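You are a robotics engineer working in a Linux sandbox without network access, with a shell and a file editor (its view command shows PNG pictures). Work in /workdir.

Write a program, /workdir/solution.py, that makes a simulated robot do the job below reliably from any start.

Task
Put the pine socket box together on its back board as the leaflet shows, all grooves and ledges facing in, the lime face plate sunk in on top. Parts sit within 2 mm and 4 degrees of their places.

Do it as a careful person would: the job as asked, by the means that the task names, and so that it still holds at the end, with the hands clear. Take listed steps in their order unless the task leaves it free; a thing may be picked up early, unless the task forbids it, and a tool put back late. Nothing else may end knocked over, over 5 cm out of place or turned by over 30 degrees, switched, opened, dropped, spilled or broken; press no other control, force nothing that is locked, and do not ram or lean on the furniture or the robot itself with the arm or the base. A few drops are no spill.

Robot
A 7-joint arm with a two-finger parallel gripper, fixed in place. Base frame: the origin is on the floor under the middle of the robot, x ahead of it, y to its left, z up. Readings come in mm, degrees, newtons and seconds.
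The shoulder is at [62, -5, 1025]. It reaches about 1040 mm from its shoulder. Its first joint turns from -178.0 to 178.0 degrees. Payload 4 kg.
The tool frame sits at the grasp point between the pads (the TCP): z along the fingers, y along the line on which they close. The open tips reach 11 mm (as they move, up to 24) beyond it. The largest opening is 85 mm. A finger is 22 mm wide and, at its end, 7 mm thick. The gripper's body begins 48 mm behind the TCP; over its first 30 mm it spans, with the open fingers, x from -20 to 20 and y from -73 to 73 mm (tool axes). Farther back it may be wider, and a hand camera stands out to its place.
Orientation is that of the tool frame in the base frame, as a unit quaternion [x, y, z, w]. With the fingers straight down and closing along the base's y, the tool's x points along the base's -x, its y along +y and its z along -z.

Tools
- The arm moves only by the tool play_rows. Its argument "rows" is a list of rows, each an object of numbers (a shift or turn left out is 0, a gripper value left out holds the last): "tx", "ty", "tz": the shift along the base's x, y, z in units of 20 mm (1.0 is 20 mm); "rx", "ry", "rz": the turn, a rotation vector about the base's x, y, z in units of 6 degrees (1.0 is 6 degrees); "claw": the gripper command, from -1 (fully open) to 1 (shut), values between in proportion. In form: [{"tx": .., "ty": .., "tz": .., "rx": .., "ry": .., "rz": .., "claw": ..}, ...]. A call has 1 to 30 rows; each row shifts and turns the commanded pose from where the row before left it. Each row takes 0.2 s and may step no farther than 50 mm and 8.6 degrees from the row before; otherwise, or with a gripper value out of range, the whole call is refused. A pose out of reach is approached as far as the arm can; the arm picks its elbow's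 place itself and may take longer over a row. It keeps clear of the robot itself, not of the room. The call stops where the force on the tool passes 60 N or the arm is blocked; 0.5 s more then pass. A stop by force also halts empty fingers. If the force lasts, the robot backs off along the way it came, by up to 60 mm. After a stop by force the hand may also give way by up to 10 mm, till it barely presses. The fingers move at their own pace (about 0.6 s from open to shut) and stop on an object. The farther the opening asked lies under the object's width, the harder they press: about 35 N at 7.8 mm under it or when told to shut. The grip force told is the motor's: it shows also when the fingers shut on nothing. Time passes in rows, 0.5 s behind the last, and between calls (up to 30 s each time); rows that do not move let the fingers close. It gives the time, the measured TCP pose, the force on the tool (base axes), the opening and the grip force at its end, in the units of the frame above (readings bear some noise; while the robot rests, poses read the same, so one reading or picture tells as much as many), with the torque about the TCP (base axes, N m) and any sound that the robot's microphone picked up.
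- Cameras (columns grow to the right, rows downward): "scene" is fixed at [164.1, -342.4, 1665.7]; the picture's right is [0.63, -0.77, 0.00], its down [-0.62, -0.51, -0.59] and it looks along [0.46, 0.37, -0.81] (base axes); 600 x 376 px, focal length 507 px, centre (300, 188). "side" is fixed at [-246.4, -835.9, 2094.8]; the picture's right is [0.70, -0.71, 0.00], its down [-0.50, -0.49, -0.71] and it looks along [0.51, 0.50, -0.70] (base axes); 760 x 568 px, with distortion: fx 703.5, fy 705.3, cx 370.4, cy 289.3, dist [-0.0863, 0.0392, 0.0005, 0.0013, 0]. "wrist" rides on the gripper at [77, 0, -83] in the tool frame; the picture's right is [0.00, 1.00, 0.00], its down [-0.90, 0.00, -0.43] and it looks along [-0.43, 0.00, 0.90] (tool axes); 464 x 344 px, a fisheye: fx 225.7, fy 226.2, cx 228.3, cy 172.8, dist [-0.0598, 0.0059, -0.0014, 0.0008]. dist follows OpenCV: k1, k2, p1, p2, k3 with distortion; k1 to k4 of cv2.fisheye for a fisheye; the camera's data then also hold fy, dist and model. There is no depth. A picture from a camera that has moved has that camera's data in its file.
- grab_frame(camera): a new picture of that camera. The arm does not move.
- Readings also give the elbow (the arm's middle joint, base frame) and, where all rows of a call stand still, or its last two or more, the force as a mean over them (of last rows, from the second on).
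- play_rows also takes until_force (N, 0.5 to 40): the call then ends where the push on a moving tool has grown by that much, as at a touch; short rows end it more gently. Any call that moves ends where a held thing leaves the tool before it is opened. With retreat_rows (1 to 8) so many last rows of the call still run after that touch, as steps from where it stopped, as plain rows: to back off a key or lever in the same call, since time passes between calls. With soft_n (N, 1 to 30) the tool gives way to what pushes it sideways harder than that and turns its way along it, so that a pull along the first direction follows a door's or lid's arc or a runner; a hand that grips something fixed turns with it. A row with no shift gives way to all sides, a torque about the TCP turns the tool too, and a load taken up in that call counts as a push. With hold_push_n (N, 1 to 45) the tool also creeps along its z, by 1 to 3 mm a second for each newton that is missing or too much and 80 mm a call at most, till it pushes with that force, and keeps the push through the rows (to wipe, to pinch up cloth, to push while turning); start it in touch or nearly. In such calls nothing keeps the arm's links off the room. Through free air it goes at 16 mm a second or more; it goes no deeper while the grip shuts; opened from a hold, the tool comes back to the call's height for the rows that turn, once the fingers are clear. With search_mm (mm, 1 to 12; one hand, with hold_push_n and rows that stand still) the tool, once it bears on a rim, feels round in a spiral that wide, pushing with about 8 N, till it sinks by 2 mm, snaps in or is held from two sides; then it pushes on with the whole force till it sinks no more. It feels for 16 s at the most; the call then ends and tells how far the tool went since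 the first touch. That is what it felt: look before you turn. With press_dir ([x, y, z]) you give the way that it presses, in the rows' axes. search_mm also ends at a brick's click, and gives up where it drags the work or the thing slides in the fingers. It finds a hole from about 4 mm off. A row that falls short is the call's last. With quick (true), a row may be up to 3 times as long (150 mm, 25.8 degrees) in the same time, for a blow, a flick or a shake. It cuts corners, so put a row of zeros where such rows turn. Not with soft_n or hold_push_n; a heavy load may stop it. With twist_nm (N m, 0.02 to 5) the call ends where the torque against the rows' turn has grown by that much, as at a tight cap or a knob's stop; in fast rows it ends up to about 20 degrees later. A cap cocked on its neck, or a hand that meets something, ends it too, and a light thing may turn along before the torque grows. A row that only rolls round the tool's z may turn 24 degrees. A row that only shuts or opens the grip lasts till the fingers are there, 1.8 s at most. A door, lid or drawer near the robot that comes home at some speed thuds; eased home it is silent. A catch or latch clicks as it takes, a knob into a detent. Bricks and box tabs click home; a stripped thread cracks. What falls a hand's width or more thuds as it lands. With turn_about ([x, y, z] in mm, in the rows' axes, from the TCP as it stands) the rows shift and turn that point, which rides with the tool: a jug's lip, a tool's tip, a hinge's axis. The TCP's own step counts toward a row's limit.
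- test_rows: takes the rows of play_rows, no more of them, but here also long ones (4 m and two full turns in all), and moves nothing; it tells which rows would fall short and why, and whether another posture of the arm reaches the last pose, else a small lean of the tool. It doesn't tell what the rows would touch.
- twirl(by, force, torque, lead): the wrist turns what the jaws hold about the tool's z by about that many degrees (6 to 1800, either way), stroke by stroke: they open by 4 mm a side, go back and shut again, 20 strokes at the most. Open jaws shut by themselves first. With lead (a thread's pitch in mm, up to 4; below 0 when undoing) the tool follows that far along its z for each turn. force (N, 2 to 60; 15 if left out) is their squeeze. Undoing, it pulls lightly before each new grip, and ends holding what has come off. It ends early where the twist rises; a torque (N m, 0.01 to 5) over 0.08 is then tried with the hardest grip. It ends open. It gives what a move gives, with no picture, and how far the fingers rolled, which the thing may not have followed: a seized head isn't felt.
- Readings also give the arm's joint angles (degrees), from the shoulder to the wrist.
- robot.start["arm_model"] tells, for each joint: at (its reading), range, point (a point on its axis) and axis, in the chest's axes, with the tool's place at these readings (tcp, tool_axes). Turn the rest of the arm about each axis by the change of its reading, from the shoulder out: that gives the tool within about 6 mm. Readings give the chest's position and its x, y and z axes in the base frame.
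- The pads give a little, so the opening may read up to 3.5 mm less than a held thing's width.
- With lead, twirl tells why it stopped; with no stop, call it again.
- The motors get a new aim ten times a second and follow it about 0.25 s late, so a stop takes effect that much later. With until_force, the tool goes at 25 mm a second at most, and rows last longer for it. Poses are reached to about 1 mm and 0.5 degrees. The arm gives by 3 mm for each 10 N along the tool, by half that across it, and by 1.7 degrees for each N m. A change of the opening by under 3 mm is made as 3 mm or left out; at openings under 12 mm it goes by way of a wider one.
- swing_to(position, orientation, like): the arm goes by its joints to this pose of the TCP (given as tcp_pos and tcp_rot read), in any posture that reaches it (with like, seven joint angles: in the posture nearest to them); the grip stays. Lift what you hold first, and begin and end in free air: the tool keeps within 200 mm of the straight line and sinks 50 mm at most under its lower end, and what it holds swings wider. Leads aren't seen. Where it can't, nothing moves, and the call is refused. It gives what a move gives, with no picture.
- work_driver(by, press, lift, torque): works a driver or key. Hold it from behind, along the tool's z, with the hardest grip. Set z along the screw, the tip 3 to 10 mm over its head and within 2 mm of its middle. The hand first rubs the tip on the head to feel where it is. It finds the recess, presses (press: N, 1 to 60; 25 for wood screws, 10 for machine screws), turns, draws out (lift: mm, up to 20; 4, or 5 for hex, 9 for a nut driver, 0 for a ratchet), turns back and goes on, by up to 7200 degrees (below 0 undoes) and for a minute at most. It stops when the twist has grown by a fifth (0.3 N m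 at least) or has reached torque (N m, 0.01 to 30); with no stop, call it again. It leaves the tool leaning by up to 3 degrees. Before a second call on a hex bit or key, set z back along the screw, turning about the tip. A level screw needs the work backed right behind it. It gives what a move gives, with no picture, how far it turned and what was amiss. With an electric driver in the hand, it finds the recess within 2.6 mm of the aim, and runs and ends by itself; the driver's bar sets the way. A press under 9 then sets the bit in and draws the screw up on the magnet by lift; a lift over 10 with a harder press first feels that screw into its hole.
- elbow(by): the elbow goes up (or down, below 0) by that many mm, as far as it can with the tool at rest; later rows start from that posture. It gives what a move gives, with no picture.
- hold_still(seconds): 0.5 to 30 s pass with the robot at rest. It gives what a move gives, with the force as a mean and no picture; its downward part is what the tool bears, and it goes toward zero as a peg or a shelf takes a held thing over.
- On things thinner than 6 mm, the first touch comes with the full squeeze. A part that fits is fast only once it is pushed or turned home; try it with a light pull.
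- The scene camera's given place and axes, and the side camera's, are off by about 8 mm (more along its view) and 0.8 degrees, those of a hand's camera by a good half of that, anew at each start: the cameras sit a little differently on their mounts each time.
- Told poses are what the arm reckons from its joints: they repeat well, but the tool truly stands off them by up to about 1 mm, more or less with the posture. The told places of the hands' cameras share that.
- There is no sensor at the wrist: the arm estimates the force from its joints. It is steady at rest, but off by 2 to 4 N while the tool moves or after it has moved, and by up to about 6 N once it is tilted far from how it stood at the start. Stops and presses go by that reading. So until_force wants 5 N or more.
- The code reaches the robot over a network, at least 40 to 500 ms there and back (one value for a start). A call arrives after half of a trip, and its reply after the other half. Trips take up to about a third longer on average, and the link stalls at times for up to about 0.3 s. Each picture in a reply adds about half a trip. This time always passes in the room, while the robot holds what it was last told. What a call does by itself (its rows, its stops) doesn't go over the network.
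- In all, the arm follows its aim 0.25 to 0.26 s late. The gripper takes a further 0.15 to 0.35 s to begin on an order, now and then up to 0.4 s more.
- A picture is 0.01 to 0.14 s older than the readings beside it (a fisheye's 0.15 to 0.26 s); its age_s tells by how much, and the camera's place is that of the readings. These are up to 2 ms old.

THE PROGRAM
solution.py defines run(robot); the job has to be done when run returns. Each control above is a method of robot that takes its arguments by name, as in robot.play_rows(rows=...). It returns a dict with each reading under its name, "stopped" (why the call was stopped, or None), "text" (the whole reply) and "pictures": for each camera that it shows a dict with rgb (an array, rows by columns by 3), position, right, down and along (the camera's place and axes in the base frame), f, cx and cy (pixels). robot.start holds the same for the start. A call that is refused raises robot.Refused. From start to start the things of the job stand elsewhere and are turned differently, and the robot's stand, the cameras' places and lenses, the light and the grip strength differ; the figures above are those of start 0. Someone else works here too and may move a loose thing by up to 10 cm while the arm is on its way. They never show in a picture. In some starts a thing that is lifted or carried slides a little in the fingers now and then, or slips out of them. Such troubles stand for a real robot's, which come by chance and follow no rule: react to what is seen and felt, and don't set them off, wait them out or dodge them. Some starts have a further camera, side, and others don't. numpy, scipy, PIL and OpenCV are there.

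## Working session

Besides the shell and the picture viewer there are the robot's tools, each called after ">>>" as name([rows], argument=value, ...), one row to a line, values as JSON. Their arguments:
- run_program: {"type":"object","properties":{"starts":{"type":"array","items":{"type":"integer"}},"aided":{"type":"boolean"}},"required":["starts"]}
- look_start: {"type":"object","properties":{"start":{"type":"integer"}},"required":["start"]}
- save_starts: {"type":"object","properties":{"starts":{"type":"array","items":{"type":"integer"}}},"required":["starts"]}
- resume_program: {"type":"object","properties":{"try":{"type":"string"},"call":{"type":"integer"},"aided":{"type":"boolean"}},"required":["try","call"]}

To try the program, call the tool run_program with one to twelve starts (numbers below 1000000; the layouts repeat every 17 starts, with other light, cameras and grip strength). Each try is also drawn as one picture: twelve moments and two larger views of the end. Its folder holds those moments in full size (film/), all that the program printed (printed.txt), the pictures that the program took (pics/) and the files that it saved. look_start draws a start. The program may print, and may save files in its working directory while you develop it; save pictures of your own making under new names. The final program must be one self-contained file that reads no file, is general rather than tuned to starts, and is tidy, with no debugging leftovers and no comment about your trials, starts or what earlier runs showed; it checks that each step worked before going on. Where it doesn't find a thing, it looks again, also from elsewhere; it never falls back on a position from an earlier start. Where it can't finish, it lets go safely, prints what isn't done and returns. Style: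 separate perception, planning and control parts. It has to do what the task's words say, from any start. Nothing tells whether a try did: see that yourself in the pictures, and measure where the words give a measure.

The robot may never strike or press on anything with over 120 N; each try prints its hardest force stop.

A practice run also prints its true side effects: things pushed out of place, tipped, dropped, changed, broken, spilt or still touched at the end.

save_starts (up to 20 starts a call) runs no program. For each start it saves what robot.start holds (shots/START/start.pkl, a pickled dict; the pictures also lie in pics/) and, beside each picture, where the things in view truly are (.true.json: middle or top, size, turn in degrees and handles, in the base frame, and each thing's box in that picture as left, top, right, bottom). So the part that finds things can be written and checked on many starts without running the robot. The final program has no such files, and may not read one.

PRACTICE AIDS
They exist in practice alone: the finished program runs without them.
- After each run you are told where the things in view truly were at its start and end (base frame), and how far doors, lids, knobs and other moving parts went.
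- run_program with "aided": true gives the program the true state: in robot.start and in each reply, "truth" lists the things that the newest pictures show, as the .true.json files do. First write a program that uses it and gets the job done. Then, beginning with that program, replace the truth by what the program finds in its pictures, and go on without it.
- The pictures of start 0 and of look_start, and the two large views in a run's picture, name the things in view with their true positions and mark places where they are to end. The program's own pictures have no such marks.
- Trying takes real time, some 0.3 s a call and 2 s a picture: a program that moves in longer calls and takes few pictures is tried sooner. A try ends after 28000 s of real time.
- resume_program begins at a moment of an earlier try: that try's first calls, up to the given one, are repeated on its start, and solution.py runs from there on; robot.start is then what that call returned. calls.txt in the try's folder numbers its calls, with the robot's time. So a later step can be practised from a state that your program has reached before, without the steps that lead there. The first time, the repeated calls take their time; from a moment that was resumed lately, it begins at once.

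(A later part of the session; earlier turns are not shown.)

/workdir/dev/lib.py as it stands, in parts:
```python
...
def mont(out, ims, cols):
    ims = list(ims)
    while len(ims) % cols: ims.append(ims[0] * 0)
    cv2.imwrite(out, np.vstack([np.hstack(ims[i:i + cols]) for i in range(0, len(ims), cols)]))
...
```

>>> run_program(starts=[137,128,3,22,41,60,79,98], aided=true)

```text
start 137: the program ran to its end; ended at 2121 s after 1020 calls; force stops 0; side effects: none; picture: runs/038_start137/film.png
truly, at the start (base frame, mm): long side middle [593.0, -225.0, 760.0], turned 12.0 degrees; end piece middle [393.0, 166.0, 760.0], turned 29.0 degrees; long side middle [567.0, -342.0, 760.0], turned 146.0 degrees; end piece middle [388.0, -84.0, 760.0], turned 163.0 degrees; lime face plate middle [434.0, 366.0, 754.0], turned -90.0 degrees; dowel block middle [451.0, 17.0, 746.0], turned -92.0 degrees; back board middle [570.0, -25.0, 749.0], turned -90.0 degrees; clip-in switch middle [405.0, -452.0, 750.0], turned -93.0 degrees; clip-in blank middle [500.0, -452.0, 748.0], turned -86.0 degrees; clip-in switch middle [310.0, -452.0, 750.0], turned -85.0 degrees
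truly, at the end (base frame, mm): long side middle [605.0, -26.0, 775.0], turned -90.0 degrees; end piece middle [571.0, 66.0, 775.0], turned 90.0 degrees; long side middle [538.0, -27.0, 775.0], turned 90.0 degrees; end piece middle [572.0, -119.0, 775.0], turned -90.0 degrees; lime face plate middle [572.0, -26.0, 794.0], turned 90.0 degrees; back board middle [571.0, -26.0, 749.0], turned -90.0 degrees; dowel block middle [450.0, 15.0, 746.0], turned -93.0 degrees; socket box leaflet middle [681.0, 335.0, 873.0], turned -90.0 degrees
truly, parts that move: brown carton right top flap turns from 90 (shut) to 0 (open) degrees: -0 at the start, -0 to -0 on the way, -0 at the end; brown carton right wall turns from 90 (shut) to 0 (open) degrees: 2 at the start, 2 to 2 on the way, 2 at the end
Trying again: the dowel has left the fingers.
Trying again: the dowel has left the fingers.
Trying again: the dowel has left the fingers.
Trying again: the dowel has left the fingers.
Trying again: the dowel has left the fingers.
Trying again: the long side has left the fingers.
Trying again: the long side has left the fingers.
Trying again: the long side does not stay where it is seen.
Trying again: the end piece has left the fingers.
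Trying again: the face plate has left the fingers.
Trying again: the face plate has left the fingers.

start 128: the program ran to its end; ended at 1461 s after 724 calls; force stops 0; side effects: none; picture: runs/038_start128/film.png
truly, at the start (base frame, mm): long side middle [703.0, -258.0, 760.0], turned 177.0 degrees; end piece middle [670.0, 95.0, 760.0], turned 32.0 degrees; long side middle [683.0, -352.0, 760.0], turned -26.0 degrees; end piece middle [598.0, 155.0, 760.0], turned 86.0 degrees; lime face plate middle [620.0, 301.0, 754.0], turned -111.0 degrees; clip-in switch middle [460.0, -502.0, 750.0], turned -85.0 degrees
truly, at the end (base frame, mm): long side middle [687.0, -73.0, 775.0], turned 90.0 degrees; end piece middle [722.0, -165.0, 775.0], turned -90.0 degrees; long side middle [754.0, -73.0, 775.0], turned -90.0 degrees; end piece middle [721.0, 19.0, 775.0], turned 90.0 degrees; lime face plate middle [720.0, -74.0, 794.0], turned -90.0 degrees; back board middle [721.0, -74.0, 749.0], turned -90.0 degrees; dowel block middle [593.0, 29.0, 746.0], turned -76.0 degrees; socket box leaflet middle [823.0, 284.0, 873.0], turned -86.0 degrees; plate rest middle [620.0, 301.0, 746.0], turned -111.0 degrees
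truly, parts that move: brown carton right top flap turns from 90 (shut) to 0 (open) degrees: -0 at the start, -0 to -0 on the way, -0 at the end
Trying again: the dowel has left the fingers.
Trying again: the dowel has left the fingers.
Trying again: the dowel has left the fingers.
Trying again: the dowel has left the fingers.
Trying again: the long side has left the fingers.
Trying again: the end piece has left the fingers.
Trying again: the face plate has left the fingers.

start 3: the program ran to its end; ended at 1651 s after 636 calls; force stops 0; side effects: none; picture: runs/038_start3/film.png
truly, at the start (base frame, mm): dowel middle [518.0, 193.0, 759.0], turned -100.0 degrees; dowel middle [511.0, 153.0, 759.0], turned -100.0 degrees; dowel middle [504.0, 114.0, 759.0], turned -100.0 degrees; dowel middle [497.0, 75.0, 759.0], turned -100.0 degrees; long side middle [618.0, -107.0, 760.0], turned -3.0 degrees; end piece middle [448.0, 215.0, 760.0], turned 170.0 degrees; long side middle [706.0, -168.0, 760.0], turned 177.0 degrees; end piece middle [460.0, -30.0, 760.0], turned 118.0 degrees; lime face plate middle [515.0, 503.0, 754.0], turned -62.0 degrees; clip-in blank middle [550.0, -302.0, 748.0], turned -86.0 degrees; clip-in switch middle [455.0, -302.0, 750.0], turned -93.0 degrees; clip-in switch middle [360.0, -302.0, 750.0], turned -85.0 degrees; dowel block middle [508.0, 134.0, 746.0], turned -100.0 degrees; clip-in switch middle [550.0, -367.0, 750.0], turned -90.0 degrees; back board middle [620.0, 125.0, 749.0], turned -90.0 degrees; clip-in switch middle [455.0, -367.0, 750.0], turned -96.0 degrees
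truly, at the end (base frame, mm): dowel middle [535.0, 289.0, 759.0], turned -101.0 degrees; dowel middle [528.0, 250.0, 759.0], turned -101.0 degrees; dowel middle [547.0, 155.0, 743.0], turned -42.0 degrees; dowel middle [588.0, 184.0, 761.0], turned 132.0 degrees; long side middle [618.0, -107.0, 760.0], turned -3.0 degrees; end piece middle [448.0, 215.0, 760.0], turned 170.0 degrees; long side middle [706.0, -168.0, 760.0], turned 177.0 degrees; end piece middle [460.0, -30.0, 760.0], turned 118.0 degrees; lime face plate middle [515.0, 503.0, 754.0], turned -62.0 degrees; back board middle [621.0, 124.0, 749.0], turned -90.0 degrees; dowel block middle [524.0, 230.0, 746.0], turned -101.0 degrees; socket box leaflet middle [710.0, 487.0, 873.0], turned -94.0 degrees; plate rest middle [515.0, 503.0, 746.0], turned -62.0 degrees
Trying again: the dowel has left the fingers.
Trying again: the dowel has left the fingers.
Trying again: the dowel has left the fingers.
Trying again: the dowel had no room for the fingers.
Trying again: the dowel had no room for the fingers.
Trying again: the dowel had no room for the fingers.
Trying again: the dowel had no room for the fingers.
Trying again: the dowel had no room for the fingers.
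Trying again: the dowel had no room for the fingers.
Trying again: the dowel had no room for the fingers.
Trying again: the fingers met something on their way to the dowel.
Trying again: the fingers met something on their way to the dowel.
Trying again: the fingers met something on their way to the dowel.
Trying again: the fingers met something on their way to the dowel.
Trying again: the fingers met something on their way to the dowel.
Trying again: the fingers met something on their way to the dowel.
Trying again: the fingers met something on their way to the dowel.
Trying again: the fingers met something on their way to the dowel.
Trying again: the fingers met something on their way to the dowel.
Trying again: the fingers missed the dowel.
Trying again: the fingers met something on their way to the dowel.
Trying again: the fingers met something on their way to the dowel.
Trying again: the fingers met something on their way to the dowel.
Not finished: there were too many setbacks. Not mounted: 3 x dowel, 2 x long side, 2 x end piece, 1 x face plate.

start 22: the program ran to its end; ended at 1570 s after 791 calls; force stops 0; side effects: none; picture: runs/038_start22/film.png
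truly, at the start (base frame, mm): dowel middle [616.0, 20.0, 759.0], turned -112.0 degrees; dowel middle [601.0, -17.0, 759.0], turned -112.0 degrees; dowel middle [586.0, -54.0, 759.0], turned -112.0 degrees; dowel middle [571.0, -91.0, 759.0], turned -112.0 degrees; long side middle [726.0, -209.0, 760.0], turned -153.0 degrees; end piece middle [528.0, 348.0, 760.0], turned 174.0 degrees; long side middle [652.0, -333.0, 760.0], turned -170.0 degrees; end piece middle [606.0, 87.0, 760.0], turned 85.0 degrees; lime face plate middle [615.0, 267.0, 754.0], turned -100.0 degrees; plate rest middle [615.0, 267.0, 746.0], turned -100.0 degrees
truly, at the end (base frame, mm): dowel middle [754.0, -85.0, 761.0], turned 44.0 degrees; dowel middle [754.0, 36.0, 761.0], turned 45.0 degrees; dowel middle [687.0, -84.0, 761.0], turned -105.0 degrees; dowel middle [688.0, 36.0, 761.0], turned 163.0 degrees; long side middle [687.0, -24.0, 775.0], turned 90.0 degrees; end piece middle [720.0, -116.0, 775.0], turned -90.0 degrees; long side middle [754.0, -25.0, 775.0], turned -90.0 degrees; end piece middle [721.0, 68.0, 775.0], turned 89.0 degrees; lime face plate middle [721.0, -25.0, 794.0], turned -90.0 degrees; back board middle [721.0, -25.0, 749.0], turned -90.0 degrees; dowel block middle [593.0, -33.0, 746.0], turned -112.0 degrees; clip-in blank middle [650.0, -452.0, 748.0], turned -86.0 degrees; plate rest middle [615.0, 267.0, 746.0], turned -100.0 degrees; clip-in switch middle [555.0, -452.0, 750.0], turned -93.0 degrees
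truly, parts that move: brown carton right top flap turns from 90 (shut) to 0 (open) degrees: -0 at the start, -0 to -0 on the way, -0 at the end
Trying again: the dowel has left the fingers.
Trying again: the dowel has left the fingers.
Trying again: the dowel has left the fingers.
Trying again: the dowel has left the fingers.
Trying again: the long side has left the fingers.
Trying again: the end piece has left the fingers.
Trying again: the face plate has left the fingers.

start 41: the program ran to its end; ended at 2139 s after 854 calls; force stops 0; side effects: bx dowel on the floor; picture: runs/038_start41/film.png
truly, at the start (base frame, mm): dowel middle [501.0, -25.0, 759.0], turned -60.0 degrees; dowel middle [541.0, -94.0, 759.0], turned -60.0 degrees; dowel middle [561.0, -129.0, 759.0], turned -60.0 degrees; long side middle [679.0, -279.0, 760.0], turned -14.0 degrees; end piece middle [617.0, 192.0, 760.0], turned -171.0 degrees; long side middle [580.0, -377.0, 760.0], turned -3.0 degrees; end piece middle [587.0, 64.0, 760.0], turned 147.0 degrees; lime face plate middle [523.0, 260.0, 754.0], turned -78.0 degrees; clip-in switch middle [410.0, -502.0, 750.0], turned -85.0 degrees; clip-in switch middle [505.0, -502.0, 750.0], turned -93.0 degrees; clip-in switch middle [410.0, -567.0, 750.0], turned -87.0 degrees; clip-in switch middle [505.0, -567.0, 750.0], turned -96.0 degrees; clip-in blank middle [600.0, -502.0, 748.0], turned -86.0 degrees; dowel block middle [531.0, -77.0, 746.0], turned -60.0 degrees; clip-in switch middle [600.0, -567.0, 750.0], turned -90.0 degrees
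truly, at the end (base frame, mm): dowel middle [499.0, -23.0, 759.0], turned -60.0 degrees; dowel middle [637.0, -136.0, 761.0], turned 28.0 degrees; dowel middle [637.0, -16.0, 761.0], turned -136.0 degrees; long side middle [679.0, -279.0, 760.0], turned -14.0 degrees; end piece middle [617.0, 192.0, 760.0], turned -171.0 degrees; long side middle [580.0, -377.0, 760.0], turned -3.0 degrees; end piece middle [587.0, 64.0, 760.0], turned 147.0 degrees; lime face plate middle [523.0, 260.0, 754.0], turned -78.0 degrees; plate rest middle [523.0, 260.0, 746.0], turned -78.0 degrees; socket box leaflet middle [769.0, 275.0, 873.0], turned -92.0 degrees; red tape gun middle [508.0, 602.0, 769.0], turned 5.0 degrees; brown carton right top flap middle [460.0, 785.0, 744.0], turned to -0.0 degrees (shut 90.0, open 0.0)
truly, parts that move: brown carton right top flap turns from 90 (shut) to 0 (open) degrees: -0 at the start, -0 to -0 on the way, -0 at the end; brown carton right wall turns from 90 (shut) to 0 (open) degrees: 2 at the start, 2 to 2 on the way, 2 at the end; brown carton back top flap turns from 90 (shut) to 0 (open) degrees: 0 at the start, 0 to 0 on the way, 0 at the end; brown carton back wall turns from 90 (shut) to 0 (open) degrees: 178 at the start, 178 to 178 on the way, 178 at the end; brown carton right bottom flap turns from 90 (shut) to 0 (open) degrees: -0 at the start, -0 to -0 on the way, -0 at the end
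Trying again: the dowel has left the fingers.
Trying again: the dowel has left the fingers.
Trying again: the dowel has left the fingers.
Trying again: the dowel had no room for the fingers.
Trying again: the dowel had no room for the fingers.
Trying again: the dowel had no room for the fingers.
Trying again: the dowel had no room for the fingers.
Trying again: the dowel had no room for the fingers.
Trying again: the dowel had no room for the fingers.
Trying again: the dowel had no room for the fingers.
Trying again: the dowel had no room for the fingers.
Not finished: the dowel was not found again. Not mounted: 2 x dowel, 2 x long side, 2 x end piece, 1 x face plate.

start 60: the program ran to its end; ended at 2652 s after 1381 calls; force stops 0; side effects: none; picture: runs/038_start60/film.png
truly, at the start (base frame, mm): dowel middle [580.0, 83.0, 759.0], turned -76.0 degrees; dowel middle [590.0, 45.0, 759.0], turned -76.0 degrees; dowel middle [600.0, 6.0, 759.0], turned -76.0 degrees; dowel middle [610.0, -33.0, 759.0], turned -76.0 degrees; long side middle [703.0, -258.0, 760.0], turned 177.0 degrees; end piece middle [670.0, 95.0, 760.0], turned 32.0 degrees; long side middle [683.0, -352.0, 760.0], turned -26.0 degrees; end piece middle [598.0, 155.0, 760.0], turned 86.0 degrees; lime face plate middle [620.0, 301.0, 754.0], turned -111.0 degrees; dowel block middle [595.0, 25.0, 746.0], turned -76.0 degrees; back board middle [720.0, -75.0, 749.0], turned -90.0 degrees; plate rest middle [620.0, 301.0, 746.0], turned -111.0 degrees
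truly, at the end (base frame, mm): dowel middle [753.0, -136.0, 761.0], turned -1.0 degrees; dowel middle [753.0, -16.0, 761.0], turned 90.0 degrees; dowel middle [684.0, -135.0, 762.0], turned -16.0 degrees; dowel middle [696.0, 2.0, 758.0], turned -16.0 degrees; long side middle [701.0, -259.0, 760.0], turned 176.0 degrees; end piece middle [670.0, 95.0, 760.0], turned 32.0 degrees; long side middle [680.0, -74.0, 777.0], turned 89.0 degrees; end piece middle [598.0, 155.0, 760.0], turned 86.0 degrees; lime face plate middle [620.0, 301.0, 754.0], turned -111.0 degrees; back board middle [720.0, -75.0, 749.0], turned -90.0 degrees; dowel block middle [595.0, 24.0, 746.0], turned -76.0 degrees; clip-in blank middle [650.0, -502.0, 748.0], turned -86.0 degrees; clip-in switch middle [555.0, -502.0, 750.0], turned -93.0 degrees; clip-in switch middle [460.0, -502.0, 750.0], turned -85.0 degrees; clip-in switch middle [650.0, -567.0, 750.0], turned -90.0 degrees
truly, parts that move: brown carton right top flap turns from 90 (shut) to 0 (open) degrees: -0 at the start, -0 to -0 on the way, -0 at the end
Trying again: the dowel has left the fingers.
Trying again: the dowel has left the fingers.
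Trying again: the dowel has left the fingers.
Trying again: the dowel has left the fingers.
Trying again: the long side has left the fingers.
Not finished: there were too many setbacks. Not mounted: 2 x long side, 2 x end piece, 1 x face plate.

start 79: the program ran to its end; ended at 1415 s after 736 calls; force stops 0; side effects: none; picture: runs/038_start79/film.png
truly, at the start (base frame, mm): dowel middle [431.0, 13.0, 759.0], turned -76.0 degrees; dowel middle [440.0, -25.0, 759.0], turned -76.0 degrees; dowel middle [450.0, -64.0, 759.0], turned -76.0 degrees; dowel middle [460.0, -103.0, 759.0], turned -76.0 degrees; long side middle [482.0, -356.0, 760.0], turned 168.0 degrees; end piece middle [422.0, 155.0, 760.0], turned 15.0 degrees; long side middle [534.0, -261.0, 760.0], turned 156.0 degrees; end piece middle [380.0, 68.0, 760.0], turned -169.0 degrees; lime face plate middle [421.0, 328.0, 754.0], turned -102.0 degrees; plate rest middle [421.0, 328.0, 746.0], turned -102.0 degrees; socket box leaflet middle [655.0, 289.0, 873.0], turned -92.0 degrees; dowel block middle [445.0, -45.0, 746.0], turned -76.0 degrees; red tape gun middle [408.0, 602.0, 769.0], turned 5.0 degrees
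truly, at the end (base frame, mm): long side middle [605.0, -75.0, 775.0], turned -90.0 degrees; end piece middle [572.0, 17.0, 775.0], turned 90.0 degrees; long side middle [538.0, -75.0, 775.0], turned 90.0 degrees; end piece middle [572.0, -168.0, 775.0], turned -90.0 degrees; lime face plate middle [571.0, -76.0, 794.0], turned -90.0 degrees; back board middle [571.0, -76.0, 749.0], turned -90.0 degrees; dowel block middle [446.0, -46.0, 746.0], turned -77.0 degrees; socket box leaflet middle [655.0, 289.0, 873.0], turned -92.0 degrees
truly, parts that move: brown carton right top flap turns from 90 (shut) to 0 (open) degrees: -0 at the start, -0 to -0 on the way, -0 at the end; brown carton right wall turns from 90 (shut) to 0 (open) degrees: 2 at the start, 2 to 2 on the way, 2 at the end; brown carton back top flap turns from 90 (shut) to 0 (open) degrees: 0 at the start, 0 to 0 on the way, 0 at the end; brown carton back wall turns from 90 (shut) to 0 (open) degrees: 178 at the start, 178 to 178 on the way, 178 at the end; brown carton right bottom flap turns from 90 (shut) to 0 (open) degrees: -0 at the start, -0 to -0 on the way, -0 at the end
Trying again: the dowel has left the fingers.
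Trying again: the dowel has left the fingers.
Trying again: the dowel has left the fingers.
Trying again: the dowel has left the fingers.
Trying again: the long side has left the fingers.
Trying again: the end piece has left the fingers.
Trying again: the face plate has left the fingers.

start 98: the program ran to its end; ended at 1018 s after 447 calls; force stops 0; side effects: bx dowel on the floor; picture: runs/038_start98/film.png
truly, at the start (base frame, mm): long side middle [774.0, -290.0, 760.0], turned 174.0 degrees; end piece middle [630.0, 44.0, 760.0], turned 176.0 degrees; long side middle [629.0, -392.0, 760.0], turned -28.0 degrees; end piece middle [556.0, 80.0, 760.0], turned -85.0 degrees; lime face plate middle [602.0, 262.0, 754.0], turned -70.0 degrees; clip-in switch middle [460.0, -502.0, 750.0], turned -85.0 degrees; clip-in switch middle [460.0, -567.0, 750.0], turned -87.0 degrees; clip-in switch middle [555.0, -502.0, 750.0], turned -93.0 degrees; clip-in switch middle [555.0, -567.0, 750.0], turned -96.0 degrees; dowel block middle [566.0, -85.0, 746.0], turned -107.0 degrees
truly, at the end (base frame, mm): dowel middle [837.0, -43.0, 762.0], turned -167.0 degrees; dowel middle [799.0, -55.0, 768.0], turned -157.0 degrees; dowel middle [761.0, -67.0, 774.0], turned -148.0 degrees; long side middle [774.0, -290.0, 760.0], turned 174.0 degrees; end piece middle [630.0, 44.0, 760.0], turned 176.0 degrees; long side middle [629.0, -392.0, 760.0], turned -28.0 degrees; end piece middle [556.0, 80.0, 760.0], turned -85.0 degrees; lime face plate middle [602.0, 262.0, 754.0], turned -70.0 degrees; back board middle [720.0, -75.0, 749.0], turned -90.0 degrees; dowel block middle [776.0, -60.0, 759.0], turned -164.0 degrees; plate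 rest middle [602.0, 262.0, 746.0], turned -70.0 degrees; socket box leaflet middle [818.0, 285.0, 873.0], turned -95.0 degrees
truly, parts that move: brown carton right top flap turns from 90 (shut) to 0 (open) degrees: -0 at the start, -0 to -0 on the way, -0 at the end; brown carton right wall turns from 90 (shut) to 0 (open) degrees: 2 at the start, 2 to 2 on the way, 2 at the end; brown carton back top flap turns from 90 (shut) to 0 (open) degrees: 0 at the start, 0 to 0 on the way, 0 at the end; brown carton back wall turns from 90 (shut) to 0 (open) degrees: 178 at the start, 178 to 178 on the way, 178 at the end; brown carton right bottom flap turns from 90 (shut) to 0 (open) degrees: -0 at the start, -0 to -0 on the way, -0 at the end
Trying again: the dowel has left the fingers.
Trying again: the dowel had no room for the fingers.
Not finished: the dowel was not found again. Not mounted: 4 x dowel, 2 x long side, 2 x end piece, 1 x face plate.
```

```bash
cd /workdir; for s in 3 41 98; do f=runs/038_start$s/log.txt; echo == $s; grep -E '^!!|SEEK|FOUND|PRESS|DRAG|seated False|still .* False|  pick|hunt' $f | cut -c1-190 | head -48; done
```

```text
== 3
  pick #75 cost 0.9 w6/24 low False final True at [ 497.1    74.14  783.04 -129.98   -0.     -0.  ]
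!! CHAOS slipback dowel h 5.7 [-0.49 -0.71 -7.42 -7.04] gap 0.0
!! Setback #85 v18 t=206 the dowel has left the fingers
  SEEK dowel #86 v18
    hunt dowel v18x4 0.67 [498.19  74.62 759.49  48.39  13.6    0.  ] | true-mine [-0.19  0.38 -0.49] yaw -149.4 tilt 11
  FOUND [ 498.19   74.62  759.49 -131.61  -13.6     0.  ] | true-mine [-0.19  0.38 -0.49] yaw 30.6 tilt 11
  pick #108 cost 1.0 w6/24 low False final True at [ 500.99   76.57  781.99 -131.61  -13.8    -1.47]
  pick #147 cost 0.6 w6/24 low False final True at [503.6  112.48 783.04 169.9   -0.     0.  ]
!! CHAOS slipback dowel h 6.0 [ 0.24  0.57 10.72  9.68] gap 0.0
!! Setback #157 v30 t=338 the dowel has left the fingers
  SEEK dowel #158 v30
    hunt dowel v30x4 0.67 [502.14 113.23 759.54 156.19  11.08   0.  ] | true-mine [-0.14  0.77 -0.54] yaw 94.8 tilt 10
  FOUND [502.14 113.23 759.54 156.19  11.08   0.  ] | true-mine [-0.14  0.77 -0.54] yaw 94.8 tilt 10
  pick #182 cost 3.6 w6/24 low False final True at [ 499.58  113.69  781.12 -173.56    2.37    2.02]
!! Setback #191 v36 t=416 the dowel has left the fingers
  SEEK dowel #192 v36
    hunt dowel v36x4 0.66 [ 538.17  147.82  742.75 -135.16   90.      0.  ] | true-mine [-0.17  0.18  0.25] yaw 91.2 tilt 90
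  FOUND [ 538.17  147.82  742.75 -135.16   90.      0.  ] | true-mine [-0.17  0.18  0.25] yaw 91.2 tilt 90
  DRAG [ 538.17  147.82  742.75 -135.16   90.      0.  ]
  DRAGGED to [ 546.86  197.06  742.75 -135.16   90.      0.  ]
!! Setback #210 v40 t=468 the dowel had no room for the fingers
  SEEK dowel #211 v40
    hunt dowel v40x4 0.65 [ 539.61  148.37  742.75 -132.32   90.      0.  ] | true-mine [-0.61 -0.37  0.25] yaw 90.3 tilt 90
  FOUND [ 539.61  148.37  742.75 -132.32   90.      0.  ] | true-mine [-0.61 -0.37  0.25] yaw 90.3 tilt 90
  DRAG [ 538.86  148.04  742.75   50.15   90.   -178.89]
  DRAGGED to [ 547.54  197.28  742.75   50.15   90.   -178.89]
!! Setback #238 v45 t=548 the dowel had no room for the fingers
  SEEK dowel #239 v45
    hunt dowel v45x4 0.60 [ 544.64  147.16  742.75 -131.51   90.      0.  ] | true-mine [-0.64 -0.16  0.25] yaw 89.5 tilt 90
    hunt dowel v45x8 0.58 [ 544.59  147.21  742.75 -131.63   90.      0.  ] | true-mine [-0.59 -0.21  0.25] yaw 89.6 tilt 90
  FOUND [ 544.59  147.21  742.75 -131.63   90.      0.  ] | true-mine [-0.59 -0.21  0.25] yaw 89.6 tilt 90
  DRAG [ 544.59  147.21  742.75 -131.63   90.      0.  ]
  DRAGGED to [ 548.93  171.83  742.75 -131.63   90.      0.  ]
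!! Setback #276 v53 t=653 the dowel had no room for the fingers
  SEEK dowel #277 v53
    hunt dowel v53x4 0.64 [ 544.85  155.35  742.75 -131.3    90.      0.  ] | true-mine [0.15 0.65 0.25] yaw 89.3 tilt 90
    hunt dowel v53x8 0.61 [ 544.83  155.36  742.75 -131.76   90.      0.  ] | true-mine [0.17 0.64 0.25] yaw 89.8 tilt 90
  FOUND [ 544.83  155.36  742.75 -131.76   90.      0.  ] | true-mine [0.17 0.64 0.25] yaw 89.8 tilt 90
  DRAG [ 544.83  155.36  742.75 -131.76   90.      0.  ]
  DRAGGED to [ 549.17  179.98  742.75 -131.76   90.      0.  ]
!! Setback #317 v61 t=767 the dowel had no room for the fingers
  SEEK dowel #318 v61
    hunt dowel v61x4 0.57 [ 545.43  162.41  742.75 -131.45   90.      0.  ] | true-mine [-0.43 -0.41  0.25] yaw -90.6 tilt 90
    hunt dowel v61x8 0.56 [ 545.11  162.19  742.75 -131.11   90.      0.  ] | true-mine [-0.11 -0.19  0.25] yaw -90.9 tilt 90
  FOUND [ 545.11  162.19  742.75 -131.11   90.      0.  ] | true-mine [-0.11 -0.19  0.25] yaw -90.9 tilt 90
  DRAG [ 545.11  162.19  742.75 -131.11   90.      0.  ]
  DRAGGED to [ 549.46  186.81  742.75 -131.11   90.      0.  ]
!! Setback #359 v69 t=884 the dowel had no room for the fingers
== 41
  pick #76 cost 0.1 w6/24 low False final True at [ 560.14 -128.69  782.59  150.18   -0.      0.  ]
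!! CHAOS slipback dowel h 6.9 [-0.82  0.19  6.78  8.82] gap 0.0
!! Setback #86 v18 t=199 the dowel has left the fingers
  SEEK dowel #87 v18
    hunt dowel v18x4 0.74 [ 562.43 -129.03  759.34    1.4    12.12    0.  ] | true-mine [ 0.57  0.03 -0.34] yaw -77.4 tilt 12
  FOUND [ 562.43 -129.03  759.34 -178.6   -12.12    0.  ] | true-mine [ 0.57  0.03 -0.34] yaw 102.6 tilt 12
  pick #110 cost 1.2 w6/24 low False final True at [ 565.53 -130.07  781.3  -178.6   -12.18   -2.44]
  pick #148 cost 0.1 w6/24 low False final True at [539.54 -93.31 782.59 150.09  -0.    -0.  ]
!! CHAOS slipback dowel h 6.6 [ 0.18 -0.5   3.46  9.66] gap 0.0
!! Setback #158 v30 t=323 the dowel has left the fingers
  SEEK dowel #159 v30
    hunt dowel v30x4 0.76 [539.5  -93.77 759.06 120.12   2.14   1.14] | true-mine [ 0.5   0.77 -0.06] yaw 177.9 tilt 0
  FOUND [539.5  -93.77 759.06 120.12   2.14   1.14] | true-mine [ 0.5   0.77 -0.06] yaw 177.9 tilt 0
  pick #182 cost 1.2 w6/24 low False final True at [536.84 -92.39 780.77 150.1    2.36  -0.45]
  pick #220 cost 0.6 w6/24 low False final True at [ 519.07  -59.13  782.59 -149.7    -0.     -0.  ]
!! CHAOS slipback dowel h 9.9 [0.22 0.49 0.17 9.19] gap 0.0
!! Setback #230 v42 t=446 the dowel has left the fingers
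  SEEK dowel #231 v42
    hunt dowel v42x4 0.69 [520.53 -59.35 758.92  10.92  11.32   0.  ] | true-mine [0.47 0.35 0.08] yaw -67.9 tilt 10
  FOUND [ 520.53  -59.35  758.92 -169.08  -11.32    0.  ] | true-mine [0.47 0.35 0.08] yaw 112.1 tilt 10
  pick #254 cost 1.9 w6/24 low False final True at [ 521.08  -59.35  779.74 -169.12  -10.58   -2.19]
  seated False v52 [-0.68  0.64 -2.81 -0.94 -0.97 -0.01] 0.51/84 0.43/72 | true-mine [ 54.41 -16.14 -17.26] yaw -114.0 tilt 90
  seated False v54 [-0.14  0.92 -3.7  -1.64 -0.52 -0.01] 0.53/140 0.46/134 | true-mine [ 54.41 -15.95 -17.31] yaw -114.0 tilt 90
!! UNSEATED ['dowel']
  SEEK dowel #306 v55
    hunt dowel v55x4 0.71 [ 756.59  -32.72  743.68 -115.43   82.77    0.  ] | true-mine [ 0.41  0.72 -0.68] yaw 91.4 tilt 90
    hunt dowel v55x8 0.68 [ 756.53  -32.66  742.3  -114.85   90.      0.  ] | true-mine [0.47 0.66 0.7 ] yaw 90.9 tilt 90
  FOUND [756.53 -32.66 742.3   65.15 -90.     0.  ] | true-mine [0.47 0.66 0.7 ] yaw -89.1 tilt 90
  DRAG [756.53 -32.66 742.3   65.15 -90.     0.  ]
  DRAGGED to [765.21 -81.9  742.3   65.15 -90.     0.  ]
!! Setback #348 v63 t=692 the dowel had no room for the fingers
  SEEK dowel #349 v63
    hunt dowel v63x4 0.69 [742.83 -32.28 742.3   68.16  90.     0.  ] | true-mine [1.17 0.28 0.7 ] yaw -90.2 tilt 90
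    hunt dowel v63x8 0.68 [742.95 -32.42 742.3   67.97  90.     0.  ] | true-mine [1.05 0.42 0.7 ] yaw -90.0 tilt 90
  FOUND [742.95 -32.42 742.3   67.97 -90.     0.  ] | true-mine [1.05 0.42 0.7 ] yaw -90.0 tilt 90
  DRAG [742.95 -32.42 742.3   67.97 -90.     0.  ]
  DRAGGED to [ 758.58 -121.06  742.3    67.97  -90.      0.  ]
!! Setback #384 v71 t=792 the dowel had no room for the fingers
  SEEK dowel #385 v71
    hunt dowel v71x4 0.74 [848.77 -75.9  742.3   69.39  90.     0.  ] | true-mine [0.23 0.9  0.7 ] yaw -91.4 tilt 90
    hunt dowel v71x8 0.69 [ 848.11  -75.54  744.1  -113.03   81.85    0.  ] | true-mine [ 0.89  0.54 -1.1 ] yaw 91.0 tilt 90
  FOUND [848.11 -75.54 744.1   66.97 -81.85   0.  ] | true-mine [ 0.89  0.54 -1.1 ] yaw -89.0 tilt 90
  DRAG [848.11 -75.54 744.1   66.97 -81.85   0.  ]
  DRAGGED to [ 763.54 -106.32  744.1    66.97  -81.85    0.  ]
!! Setback #423 v79 t=909 the dowel had no room for the fingers
  SEEK dowel #424 v79
    hunt dowel v79x4 0.79 [847.49 -75.75 742.3   69.26  90.     0.  ] | true-mine [0.51 0.75 0.7 ] yaw 88.7 tilt 90
    hunt dowel v79x8 0.76 [ 847.01  -75.24  744.   -114.06   81.89   -0.  ] | true-mine [ 0.99  0.24 -1.  ] yaw -87.9 tilt 90
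== 98
  pick #75 cost 0.1 w6/24 low False final True at [ 547.82 -142.28  782.93  163.44   -0.01   -0.  ]
!! CHAOS slipback dowel h 10.3 [-0.31 -0.91  1.72 -8.49] gap 0.0
!! Setback #85 v18 t=184 the dowel has left the fingers
  SEEK dowel #86 v18
    hunt dowel v18x4 0.70 [ 545.81 -144.12  758.94 -155.73   13.83    0.  ] | true-mine [0.19 0.12 0.06] yaw 64.7 tilt 15
  FOUND [ 545.81 -144.12  758.94 -155.73   13.83    0.  ] | true-mine [0.19 0.12 0.06] yaw 64.7 tilt 15
  pick #107 cost 3.1 w6/24 low False final True at [ 541.51 -145.69  781.61 -155.74    6.38    0.14]
  seated False v27 [ 0.02  1.03 -1.52 -0.03  0.38  0.  ] 0.50/84 0.53/80 | true-mine [ 73.98 -51.39  13.35] yaw 121.8 tilt 20
  seated False v29 [ 0.21  0.71 -1.61  1.15 -0.55  0.  ] 0.44/175 0.45/160 | true-mine [ 73.96 -51.29  13.32] yaw 121.8 tilt 20
!! UNSEATED ['dowel']
  SEEK dowel #146 v30
    hunt dowel v30x4 0.21 [ 753.22 -134.89  762.22   90.19   -1.64   -2.73] | true-mine [ 7.78 68.89 11.78] yaw 121.9 tilt 20
    hunt dowel v30x8 0.22 [ 753.22 -135.09  760.72   90.2    -2.55   -2.11] | true-mine [ 7.78 69.09 13.28] yaw 121.9 tilt 20
    hunt dowel v43x4 0.66 [534.33 -90.24 742.65 -62.56  90.     0.  ] | true-mine [0.67 0.24 0.35] yaw 88.6 tilt 90
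  FOUND [534.33 -90.24 742.65 117.44 -90.     0.  ] | true-mine [0.67 0.24 0.35] yaw -91.4 tilt 90
  DRAG [535.22 -92.05 742.65 -63.54 -90.   179.76]
  DRAGGED to [550.84  -3.42 742.65 -63.54 -90.   179.76]
!! Setback #219 v48 t=468 the dowel had no room for the fingers
  SEEK dowel #220 v48
    hunt dowel v48x4 0.24 [ 686.88 -134.48  765.04   90.15    0.22   -0.66] 
    hunt dowel v48x8 0.65 [703.47 -80.98 757.4  -92.21  74.13   0.  ] | true-mine [57.53 14.98 16.6 ] yaw -55.8 tilt 20
  FOUND [703.47 -80.98 757.4   87.79 -74.13   0.  ] | true-mine [57.53 14.98 16.6 ] yaw 124.2 tilt 20
  SEEK dowel #259 v58
    hunt dowel v58x4 0.25 [686.95 -14.33 765.85  90.17   1.76   0.91] | true-mine [ 74.05 -51.67   8.15] yaw 121.9 tilt 20
    hunt dowel v58x8 0.54 [763.73 -64.42 769.81 -51.     0.     0.  ] | true-mine [-2.73 -1.58  4.19] yaw -97.0 tilt 20
    hunt dowel v71x4 0.21 [ 687.74 -134.69  762.45   90.16   -0.8    -0.6 ] | true-mine [73.26 68.69 11.55] yaw 121.8 tilt 20
    hunt dowel v71x8 0.18 [ 687.93 -135.05  761.41   90.11   -3.29    1.9 ] | true-mine [73.07 69.05 12.59] yaw 121.8 tilt 20
    hunt dowel v79x4 0.17 [753.09 -14.47 764.03  90.15   0.56  -0.15] | true-mine [ 45.91 -40.53   3.97] yaw 112.8 tilt 18
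    hunt dowel v79x8 0.14 [753.21 -14.07 765.36  90.15   1.69  -0.3 ] | true-mine [  7.79 -52.93   8.64] yaw 121.8 tilt 23
    hunt dowel v92x4 0.14 [685.92 -14.38 766.47  90.15   0.44  -1.53] | true-mine [ 75.08 -52.62   7.53] yaw 121.8 tilt 23
    hunt dowel v92x8 0.19 [687.03 -14.45 765.41  90.16  -0.13   1.84] | true-mine [ 73.97 -52.55   8.59] yaw 121.8 tilt 23
    hunt dowel v100x4 0.21 [686.11 -14.39 764.95  90.14   1.12  -1.84] | true-mine [ 74.89 -52.61   9.05] yaw 121.8 tilt 23
    hunt dowel v100x8 0.16 [686.61 -14.49 763.87  90.15   1.86   0.14] | true-mine [ 74.39 -52.51  10.13] yaw 121.9 tilt 23
!! Stuck #446 v108 t=998 the dowel was not found again
```

```bash
cd /workdir; f=runs/038_start41/log.txt; awk '/pick #254/,/UNSEATED/' $f | cut -c1-210 | head -50;  f=runs/038_start60/log.txt; echo == 60; grep -E '^!!|SEEK|FOUND|PRESS|DRAG|seated False|still .* False|  pick|caught' $f | cut -c1-170 | sed -n 22,62p
```

```text
  pick #254 cost 1.9 w6/24 low False final True at [ 521.08  -59.35  779.74 -169.12  -10.58   -2.19]
    #256 t=500 5 {'until_force': 8} p=[521.4 -59.9 784. ] F=[-0.9  0.   0.8] gap=24.3  
  home_in err [-0.14  0.03  0.05] [-0.18  0.25 -0.34]
    #267 t=520 16 {'until_force': 5} p=[670.6 -73.8 790.5] F=[0.2 0.6 0.3] gap=5.9 stopped in row 16: the force on the tool changed by as much as was asked; the commanded pose now lies on the r 
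  down -3.0 [ 0.79  0.01 -3.03  0.11  0.14  0.21]
  felt 3.03
  hold v48 [ 0.16 -0.    0.    0.    0.    0.  ] 0.36/21 | true-mine [-1.46 -2.24  0.9 ] yaw 117.7 tilt 5
  box [ 0.   -0.21  0.   -0.06] 0.89/168
  box [ 0.04 -0.14  0.   -0.12] 0.89/182
  home_in err [-0.28 -0.19 -0.22] [ 0.09 -0.23  0.23]
    #277 t=534 10 {'until_force': 5} p=[703.3 -14.4 790.5] F=[1.  0.5 1.7] gap=5.9 stopped in row 9: the force on the tool changed by as much as was asked; the commanded pose now lies on the ro 
    #278 t=536 10 {'until_force': 7} p=[703.5 -14.4 790.5] F=[0.8 0.6 1.7] gap=5.9 stopped in row 7: the force on the tool changed by as much as was asked; the commanded pose now lies on the ro 
  felt -0.03
  lower False [-0.01 -0.07  9.   -0.22  0.14 -0.3 ]
  box [-0.07 -0.04 -0.    0.  ] 0.88/182
  home_in err [ 0.21 -0.32 -0.22] [1.75 1.33 5.02]
    #286 t=547 10 {'until_force': 5} p=[706.8  -8.4 793.6] F=[-1.4  1.1  0.5] gap=5.7 stopped in row 10: the force on the tool changed by as much as was asked; the commanded pose now lies on the r 
    #287 t=550 10 {'until_force': 7} p=[708.5  -6.8 790.4] F=[-1.9  2.9  6.4] gap=5.7  
    #288 t=553 10 {'until_force': 7} p=[710.   -4.1 784.6] F=[0.3 5.7 7.6] gap=5.7  
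    #289 t=555 7 {'until_force': 6} p=[710.3  -4.1 779.3] F=[-1.4  0.9 -0.6] gap=5.7 stopped in row 7: the force on the tool changed by as much as was asked; the commanded pose now lies on the ro 
  down -2.2 [12.9  -0.9  -2.17  0.3  -1.33 -0.75]
  lower True [12.9  -0.9  -2.17  0.3  -1.33 -0.75]
  release [ 70.73 -40.23   3.83 -29.7   -1.33  -0.75] [-1.4  0.9 -0.6]
  box [-1.29  0.85 -0.    0.06] 0.89/610
  still dowel True 0.72/88
  still dowel True 0.73/92
  seated False v52 [-0.68  0.64 -2.81 -0.94 -0.97 -0.01] 0.51/84 0.43/72 | true-mine [ 54.41 -16.14 -17.26] yaw -114.0 tilt 90
  box [-0.18 -0.01 -0.   -0.  ] 0.86/1224
  seated False v54 [-0.14  0.92 -3.7  -1.64 -0.52 -0.01] 0.53/140 0.46/134 | true-mine [ 54.41 -15.95 -17.31] yaw -114.0 tilt 90
!! UNSEATED ['dowel']
== 60
  SEEK dowel #299 v54
  FOUND [580.7   82.   759.16 103.92   0.02  -0.31] | true-mine [-0.7  -0.   -0.16] yaw -179.9 tilt 0
  pick #319 cost 1.6 w6/24 low False final True at [ 580.05   81.29  783.45 -136.2     0.26    0.18]
  pick #373 cost 1.6 w14/38 low False final True at [ 715.77 -259.44  783.59  176.47    7.99    0.01]
!! CHAOS slipback long side h 10.7 [ 0.11 -0.37  1.96 -5.96] gap 0.0
!! Setback #383 v70 t=695 the long side has left the fingers
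  SEEK long side #384 v70
  FOUND [ 682.61 -353.23  759.55  -26.49    0.     -0.  ] | true-mine [0.39 1.23 0.45] yaw 0.5 tilt 0
  pick #427 cost 1.6 w14/38 low False final True at [ 694.05 -358.98  783.59  153.51    7.99   -0.  ]
!! CHAOS skew long side 60
!! CAUGHT True 0.7 [ 0.89 -2.23 13.16 -0.06  4.41 -0.2 ]
  caught False -3.4 [ 0.18  0.23 16.06 -0.12  0.77  0.17]
  seated False v89 [ 0.07 -0.03  3.84 -0.36 -1.88 -0.09] 0.88/750 0.88/750 0.55/728 | true-mine [-0.98  0.42  3.45] yaw -0.3 tilt 2
  seated False v91 [ 0.09 -0.08  3.94 -0.04 -1.88 -0.08] 0.88/1394 0.88/1394 0.59/1378 | true-mine [-0.91  0.4   3.45] yaw -0.3 tilt 2
!! UNSEATED ['long side']
  SEEK long side #482 v92
  FOUND [687.88 -76.31 778.52  90.28  -1.73  -0.18] | true-mine [-0.88  0.31 -0.52] yaw -0.3 tilt 2
  PRESS [ 0.08  0.03  3.97 -0.   -1.8  -0.17]
  seated False v97 [-0.23 -1.15  3.7  -0.79 -1.54 -0.34] 0.87/750 0.87/750 0.52/636 | true-mine [0.91 0.45 3.46] yaw -0.3 tilt 2
  seated False v99 [-0.24 -1.12  3.95 -0.18 -1.56 -0.27] 0.87/1387 0.87/1387 0.51/1136 | true-mine [0.94 0.31 3.47] yaw -0.3 tilt 2
!! UNSEATED ['long side']
  SEEK long side #517 v100
  FOUND [688.95 -76.77 778.37  89.92  -1.79  -0.14] | true-mine [ 0.05  0.77 -0.37] yaw 0.1 tilt 2
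  PRESS [-0.47 -0.89  3.83 -0.34 -1.87 -0.11]
  seated False v105 [-0.58 -1.49  3.92 -0.44 -1.8  -0.32] 0.86/749 0.86/749 0.62/639 | true-mine [0.9  0.48 3.47] yaw -0.3 tilt 2
  seated False v107 [-0.56 -1.32  3.96 -0.15 -1.74 -0.26] 0.86/1393 0.86/1393 0.51/1190 | true-mine [0.93 0.43 3.47] yaw -0.3 tilt 2
!! UNSEATED ['long side']
  SEEK long side #554 v108
  FOUND [689.38 -76.93 778.25  89.97  -1.73   0.06] | true-mine [-0.38  0.93 -0.25] yaw 0.0 tilt 2
  pick #583 cost 1.0 w14/38 low False final True at [689.2  -92.81 802.17  89.8   -0.37   2.66]
  caught False -3.7 [-0.45 -0.02 16.42 -0.06  0.44 -0.07]
  seated False v121 [-0.15 -0.66  3.74 -0.41 -1.72 -0.58] 0.89/749 0.89/749 0.55/653 | true-mine [-0.34  0.29  3.47] yaw -1.0 tilt 2
  seated False v123 [-0.26 -0.63  3.88 -0.05 -1.77 -0.52] 0.90/1393 0.90/1393 0.60/1383 | true-mine [-0.34  0.2   3.47] yaw -1.0 tilt 2
!! UNSEATED ['long side']
  SEEK long side #624 v124
  FOUND [688.   -76.69 778.42  89.43  -1.78  -0.06] | true-mine [-1.    0.69 -0.42] yaw -0.4 tilt 2
  pick #652 cost 1.0 w14/38 low False final True at [688.42 -62.19 802.52 -90.65   1.23   0.45]
  caught False -4.4 [-0.38 -0.24 16.14 -0.1   0.19 -0.36]
  seated False v137 [ 0.15 -0.44  3.42 -0.42 -1.7   0.44] 0.88/750 0.88/750 0.54/729 | true-mine [-0.43  1.27  3.47] yaw 0.1 tilt 2
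  seated False v139 [ 0.1  -0.31  3.63 -0.1  -1.77  0.36] 0.88/1395 0.88/1395 0.58/1364 | true-mine [-0.54  1.19  3.47] yaw 0.0 tilt 2
!! UNSEATED ['long side']
```

```bash
cd /workdir; f=runs/038_start60/log.txt; awk '/pick #427/,/UNSEATED/' $f | cut -c1-180 | head -40; grep -h -E "caught|CAUGHT|CHAOS skew" runs/038_start{137,128,22,79}/log.txt | cut -c1-100; cd dev; cat > v.py <<'E'
import sys,glob,cv2,numpy as np
from lib import mont
run=sys.argv[1]; ims=[]
for n in sys.argv[2:]:
    im=cv2.imread(glob.glob(f'/workdir/runs/{run}/v{int(n):03d}_*.jpg')[0]); im=cv2.resize(im,None,fx=1.3,fy=1.3,interpolation=cv2.INTER_CUBIC); cv2.putText(im,n,(5,20),0,.6,(0,255,255),2); ims.append(im)
mont('../tmp/a.png',ims,min(3,len(ims)))
E
python3 v.py 038_start60 84 85 86 87 88 89
```

```text
  pick #427 cost 1.6 w14/38 low False final True at [ 694.05 -358.98  783.59  153.51    7.99   -0.  ]
    #429 t=838 5 {'until_force': 8} p=[ 694.5 -359.   787.3] F=[2.8 0.1 0.7] gap=37.5  
  home_in err [ 0.03  0.09 -0.16] [ 0.25  0.08 -0.69]
  hold v82 [ 0.28 -0.42 -0.55  0.04  0.15  0.09] 0.90/126 [ 0.32 -0.39 -0.83  0.11  0.05  0.08] 0.91/142 | true-mine [-0.55  1.56  1.3 ] yaw 0.1 tilt 0
  hold v83 [-0.12  0.03  0.26  0.01 -0.05  0.02] 0.89/126 [-0.25  0.04  0.97  0.12  0.38  0.04] 0.89/125 | true-mine [-0.4   0.15  0.33] yaw -0.0 tilt 1
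  box [-0.06 -0.01 -0.    0.01] 0.92/121
  hold v84 [-0.05  0.02  0.27  0.08  0.16 -0.01] 0.90/126 [ 0.03  0.   -0.21 -0.01 -0.09 -0.02] 0.90/126 | true-mine [-0.71  0.16  0.27] yaw -0.5 tilt 0
  box [ 0.21 -0.38  0.   -0.04] 0.90/115
!! CHAOS skew long side 60
  home_in err [ 0.22  0.19 -0.02] [-0.41 -0.26 -0.6 ]
    #450 t=867 10 {'until_force': 5} p=[690.  -63.2 816.8] F=[ 0.2 -0.6  4.2] gap=14.0  
    #451 t=870 10 {'until_force': 5} p=[690.9 -62.2 811.5] F=[0.2 0.8 7.5] gap=14.0  
  hold v85 [ 0.08 -0.04  0.41  0.01  4.23  0.01] 0.90/123 [ 0.15 -0.07 -0.06 -0.04  4.14  0.02] 0.89/126 | true-mine [-0.72  0.1   2.29] yaw -0.3 tilt 5
!! CAUGHT True 0.7 [ 0.89 -2.23 13.16 -0.06  4.41 -0.2 ]
  lower False [ 0.95 -3.47 13.16  1.14  4.41 -0.2 ]
  hold v86 [-0.16  0.11  0.85  0.26  0.42 -0.01] 0.90/123 [-0.14  0.11  0.77  0.25  0.39 -0.01] 0.90/123 | true-mine [-0.84  0.74  1.47] yaw 0.0 tilt 1
  box [-0.11  0.11 -0.    0.07] 0.88/115
  home_in err [-0.2   0.05 -0.13] [-0.16 -0.04 -0.31]
    #461 t=884 10 {'until_force': 5} p=[687.4 -64.6 813.1] F=[ 1.4  2.8 -0.3] gap=14.0  
  hold v87 [-0.09  0.02  0.63  0.11  0.57  0.01] 0.91/123 [ 0.02 -0.01 -0.01  0.03  0.23  0.02] 0.90/123 | true-mine [-0.91  0.03  0.38] yaw -0.1 tilt 0
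  caught False -3.4 [ 0.18  0.23 16.06 -0.12  0.77  0.17]
    #464 t=889 16 {'until_force': 6} p=[688.3 -65.  801.7] F=[1.2 1.8 1.7] gap=14.0 stopped in row 13: the force on the tool changed by as much as was asked; the commanded pose now
  down 4.1 [ 0.22 -0.67  4.1   0.03 -0.05 -0.02]
    #465 t=891 8 {'until_force': 10} p=[688.8 -66.1 800.7] F=[2.  0.7 1.7] gap=14.0 stopped in row 8: the force on the tool changed by as much as was asked; the commanded pose now 
  down 3.1 [-0.88 -1.25  3.11 -0.17 -0.06 -0.32]
    #466 t=893 7 {'until_force': 16} p=[688.9 -65.4 800.1] F=[ 0.4  0.8 14.2] gap=14.0  
  down 2.5 [-0.22 -1.26  2.52 -0.14  0.03 -0.08]
  lower True [-0.22 -1.26  2.52 -0.14  0.03 -0.08]
  release [-0.22 31.74 22.52 -0.14  0.03 -0.08] [ 0.4  0.8 14.2]
  box [-0.16  0.16 -0.    0.06] 0.84/455
  still dowel True 0.77/91
  still dowel True 0.82/92
  seated False v89 [ 0.07 -0.03  3.84 -0.36 -1.88 -0.09] 0.88/750 0.88/750 0.55/728 | true-mine [-0.98  0.42  3.45] yaw -0.3 tilt 2
  box [0.02 0.07 0.   0.01] 0.86/824
  seated False v91 [ 0.09 -0.08  3.94 -0.04 -1.88 -0.08] 0.88/1394 0.88/1394 0.59/1378 | true-mine [-0.91  0.4   3.45] yaw -0.3 tilt 2
!! UNSEATED ['long side']
!! CHAOS skew long side -60
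!! CAUGHT True 2.3 [ 0.21  0.64 15.22  0.27 -4.17  0.36]
  caught False -5.7 [-0.34 -0.08 15.22 -0.16 -0.06  0.03]
!! CHAOS skew long side -60
  caught False -5.5 [ 0.52  0.45 13.4  -0.12  1.06  0.35]
!! CHAOS skew end piece 28
  caught False -4.9 [-0.22  0.12 35.05 -0.06  0.03  0.53]
!! CHAOS skew end piece -28
  caught False -5.2 [ 0.55 -0.24 34.55  0.15 -0.44 -0.18]
!! CHAOS skew long side 60
  caught False -4.6 [-0.   -0.3  15.84 -0.25 -0.31  0.13]
!! CHAOS skew long side 60
  caught False -4.8 [-0.3   0.12 11.52 -0.29  2.43 -0.02]
!! CHAOS skew end piece -28
  caught False -4.7 [ 0.48  0.32 35.05  0.08 -0.39  0.14]
!! CHAOS skew end piece 28
  caught False -5.0 [ 0.25 -0.11 34.67 -0.   -0.64 -0.15]
!! CHAOS skew long side -60
  caught False -5.1 [ 0.08 -0.06 15.61 -0.22 -0.15  0.03]
!! CHAOS skew long side -60
!! CAUGHT True 0.6 [-0.46  1.17 13.54 -0.04 -4.14 -0.18]
  caught False -4.9 [ 0.2   0.16 15.71 -0.08 -0.19  0.06]
!! CHAOS skew end piece 28
  caught False -5.1 [ 0.96  0.32 34.91 -0.08 -0.06  0.  ]
!! CHAOS skew end piece 28
  caught False -5.0 [ 0.5  -0.05 34.68  0.19 -0.63 -0.17]
!! CHAOS skew long side -60
!! CAUGHT True 1.6 [ 0.32 -0.39 15.11 -0.15 -3.87 -0.22]
  caught False -5.0 [-0.14 -0.44 15.82  0.17  0.08  0.08]
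!! CHAOS skew long side -60
  caught False -6.5 [ 0.33  0.07 11.33  0.36 -1.62  0.21]
!! CHAOS skew end piece 28
  caught False -4.9 [ 0.53 -0.04 34.99 -0.13 -0.16  0.59]
!! CHAOS skew end piece 28
  caught False -5.3 [-0.1   0.06 34.59 -0.26 -0.18 -0.17]
```

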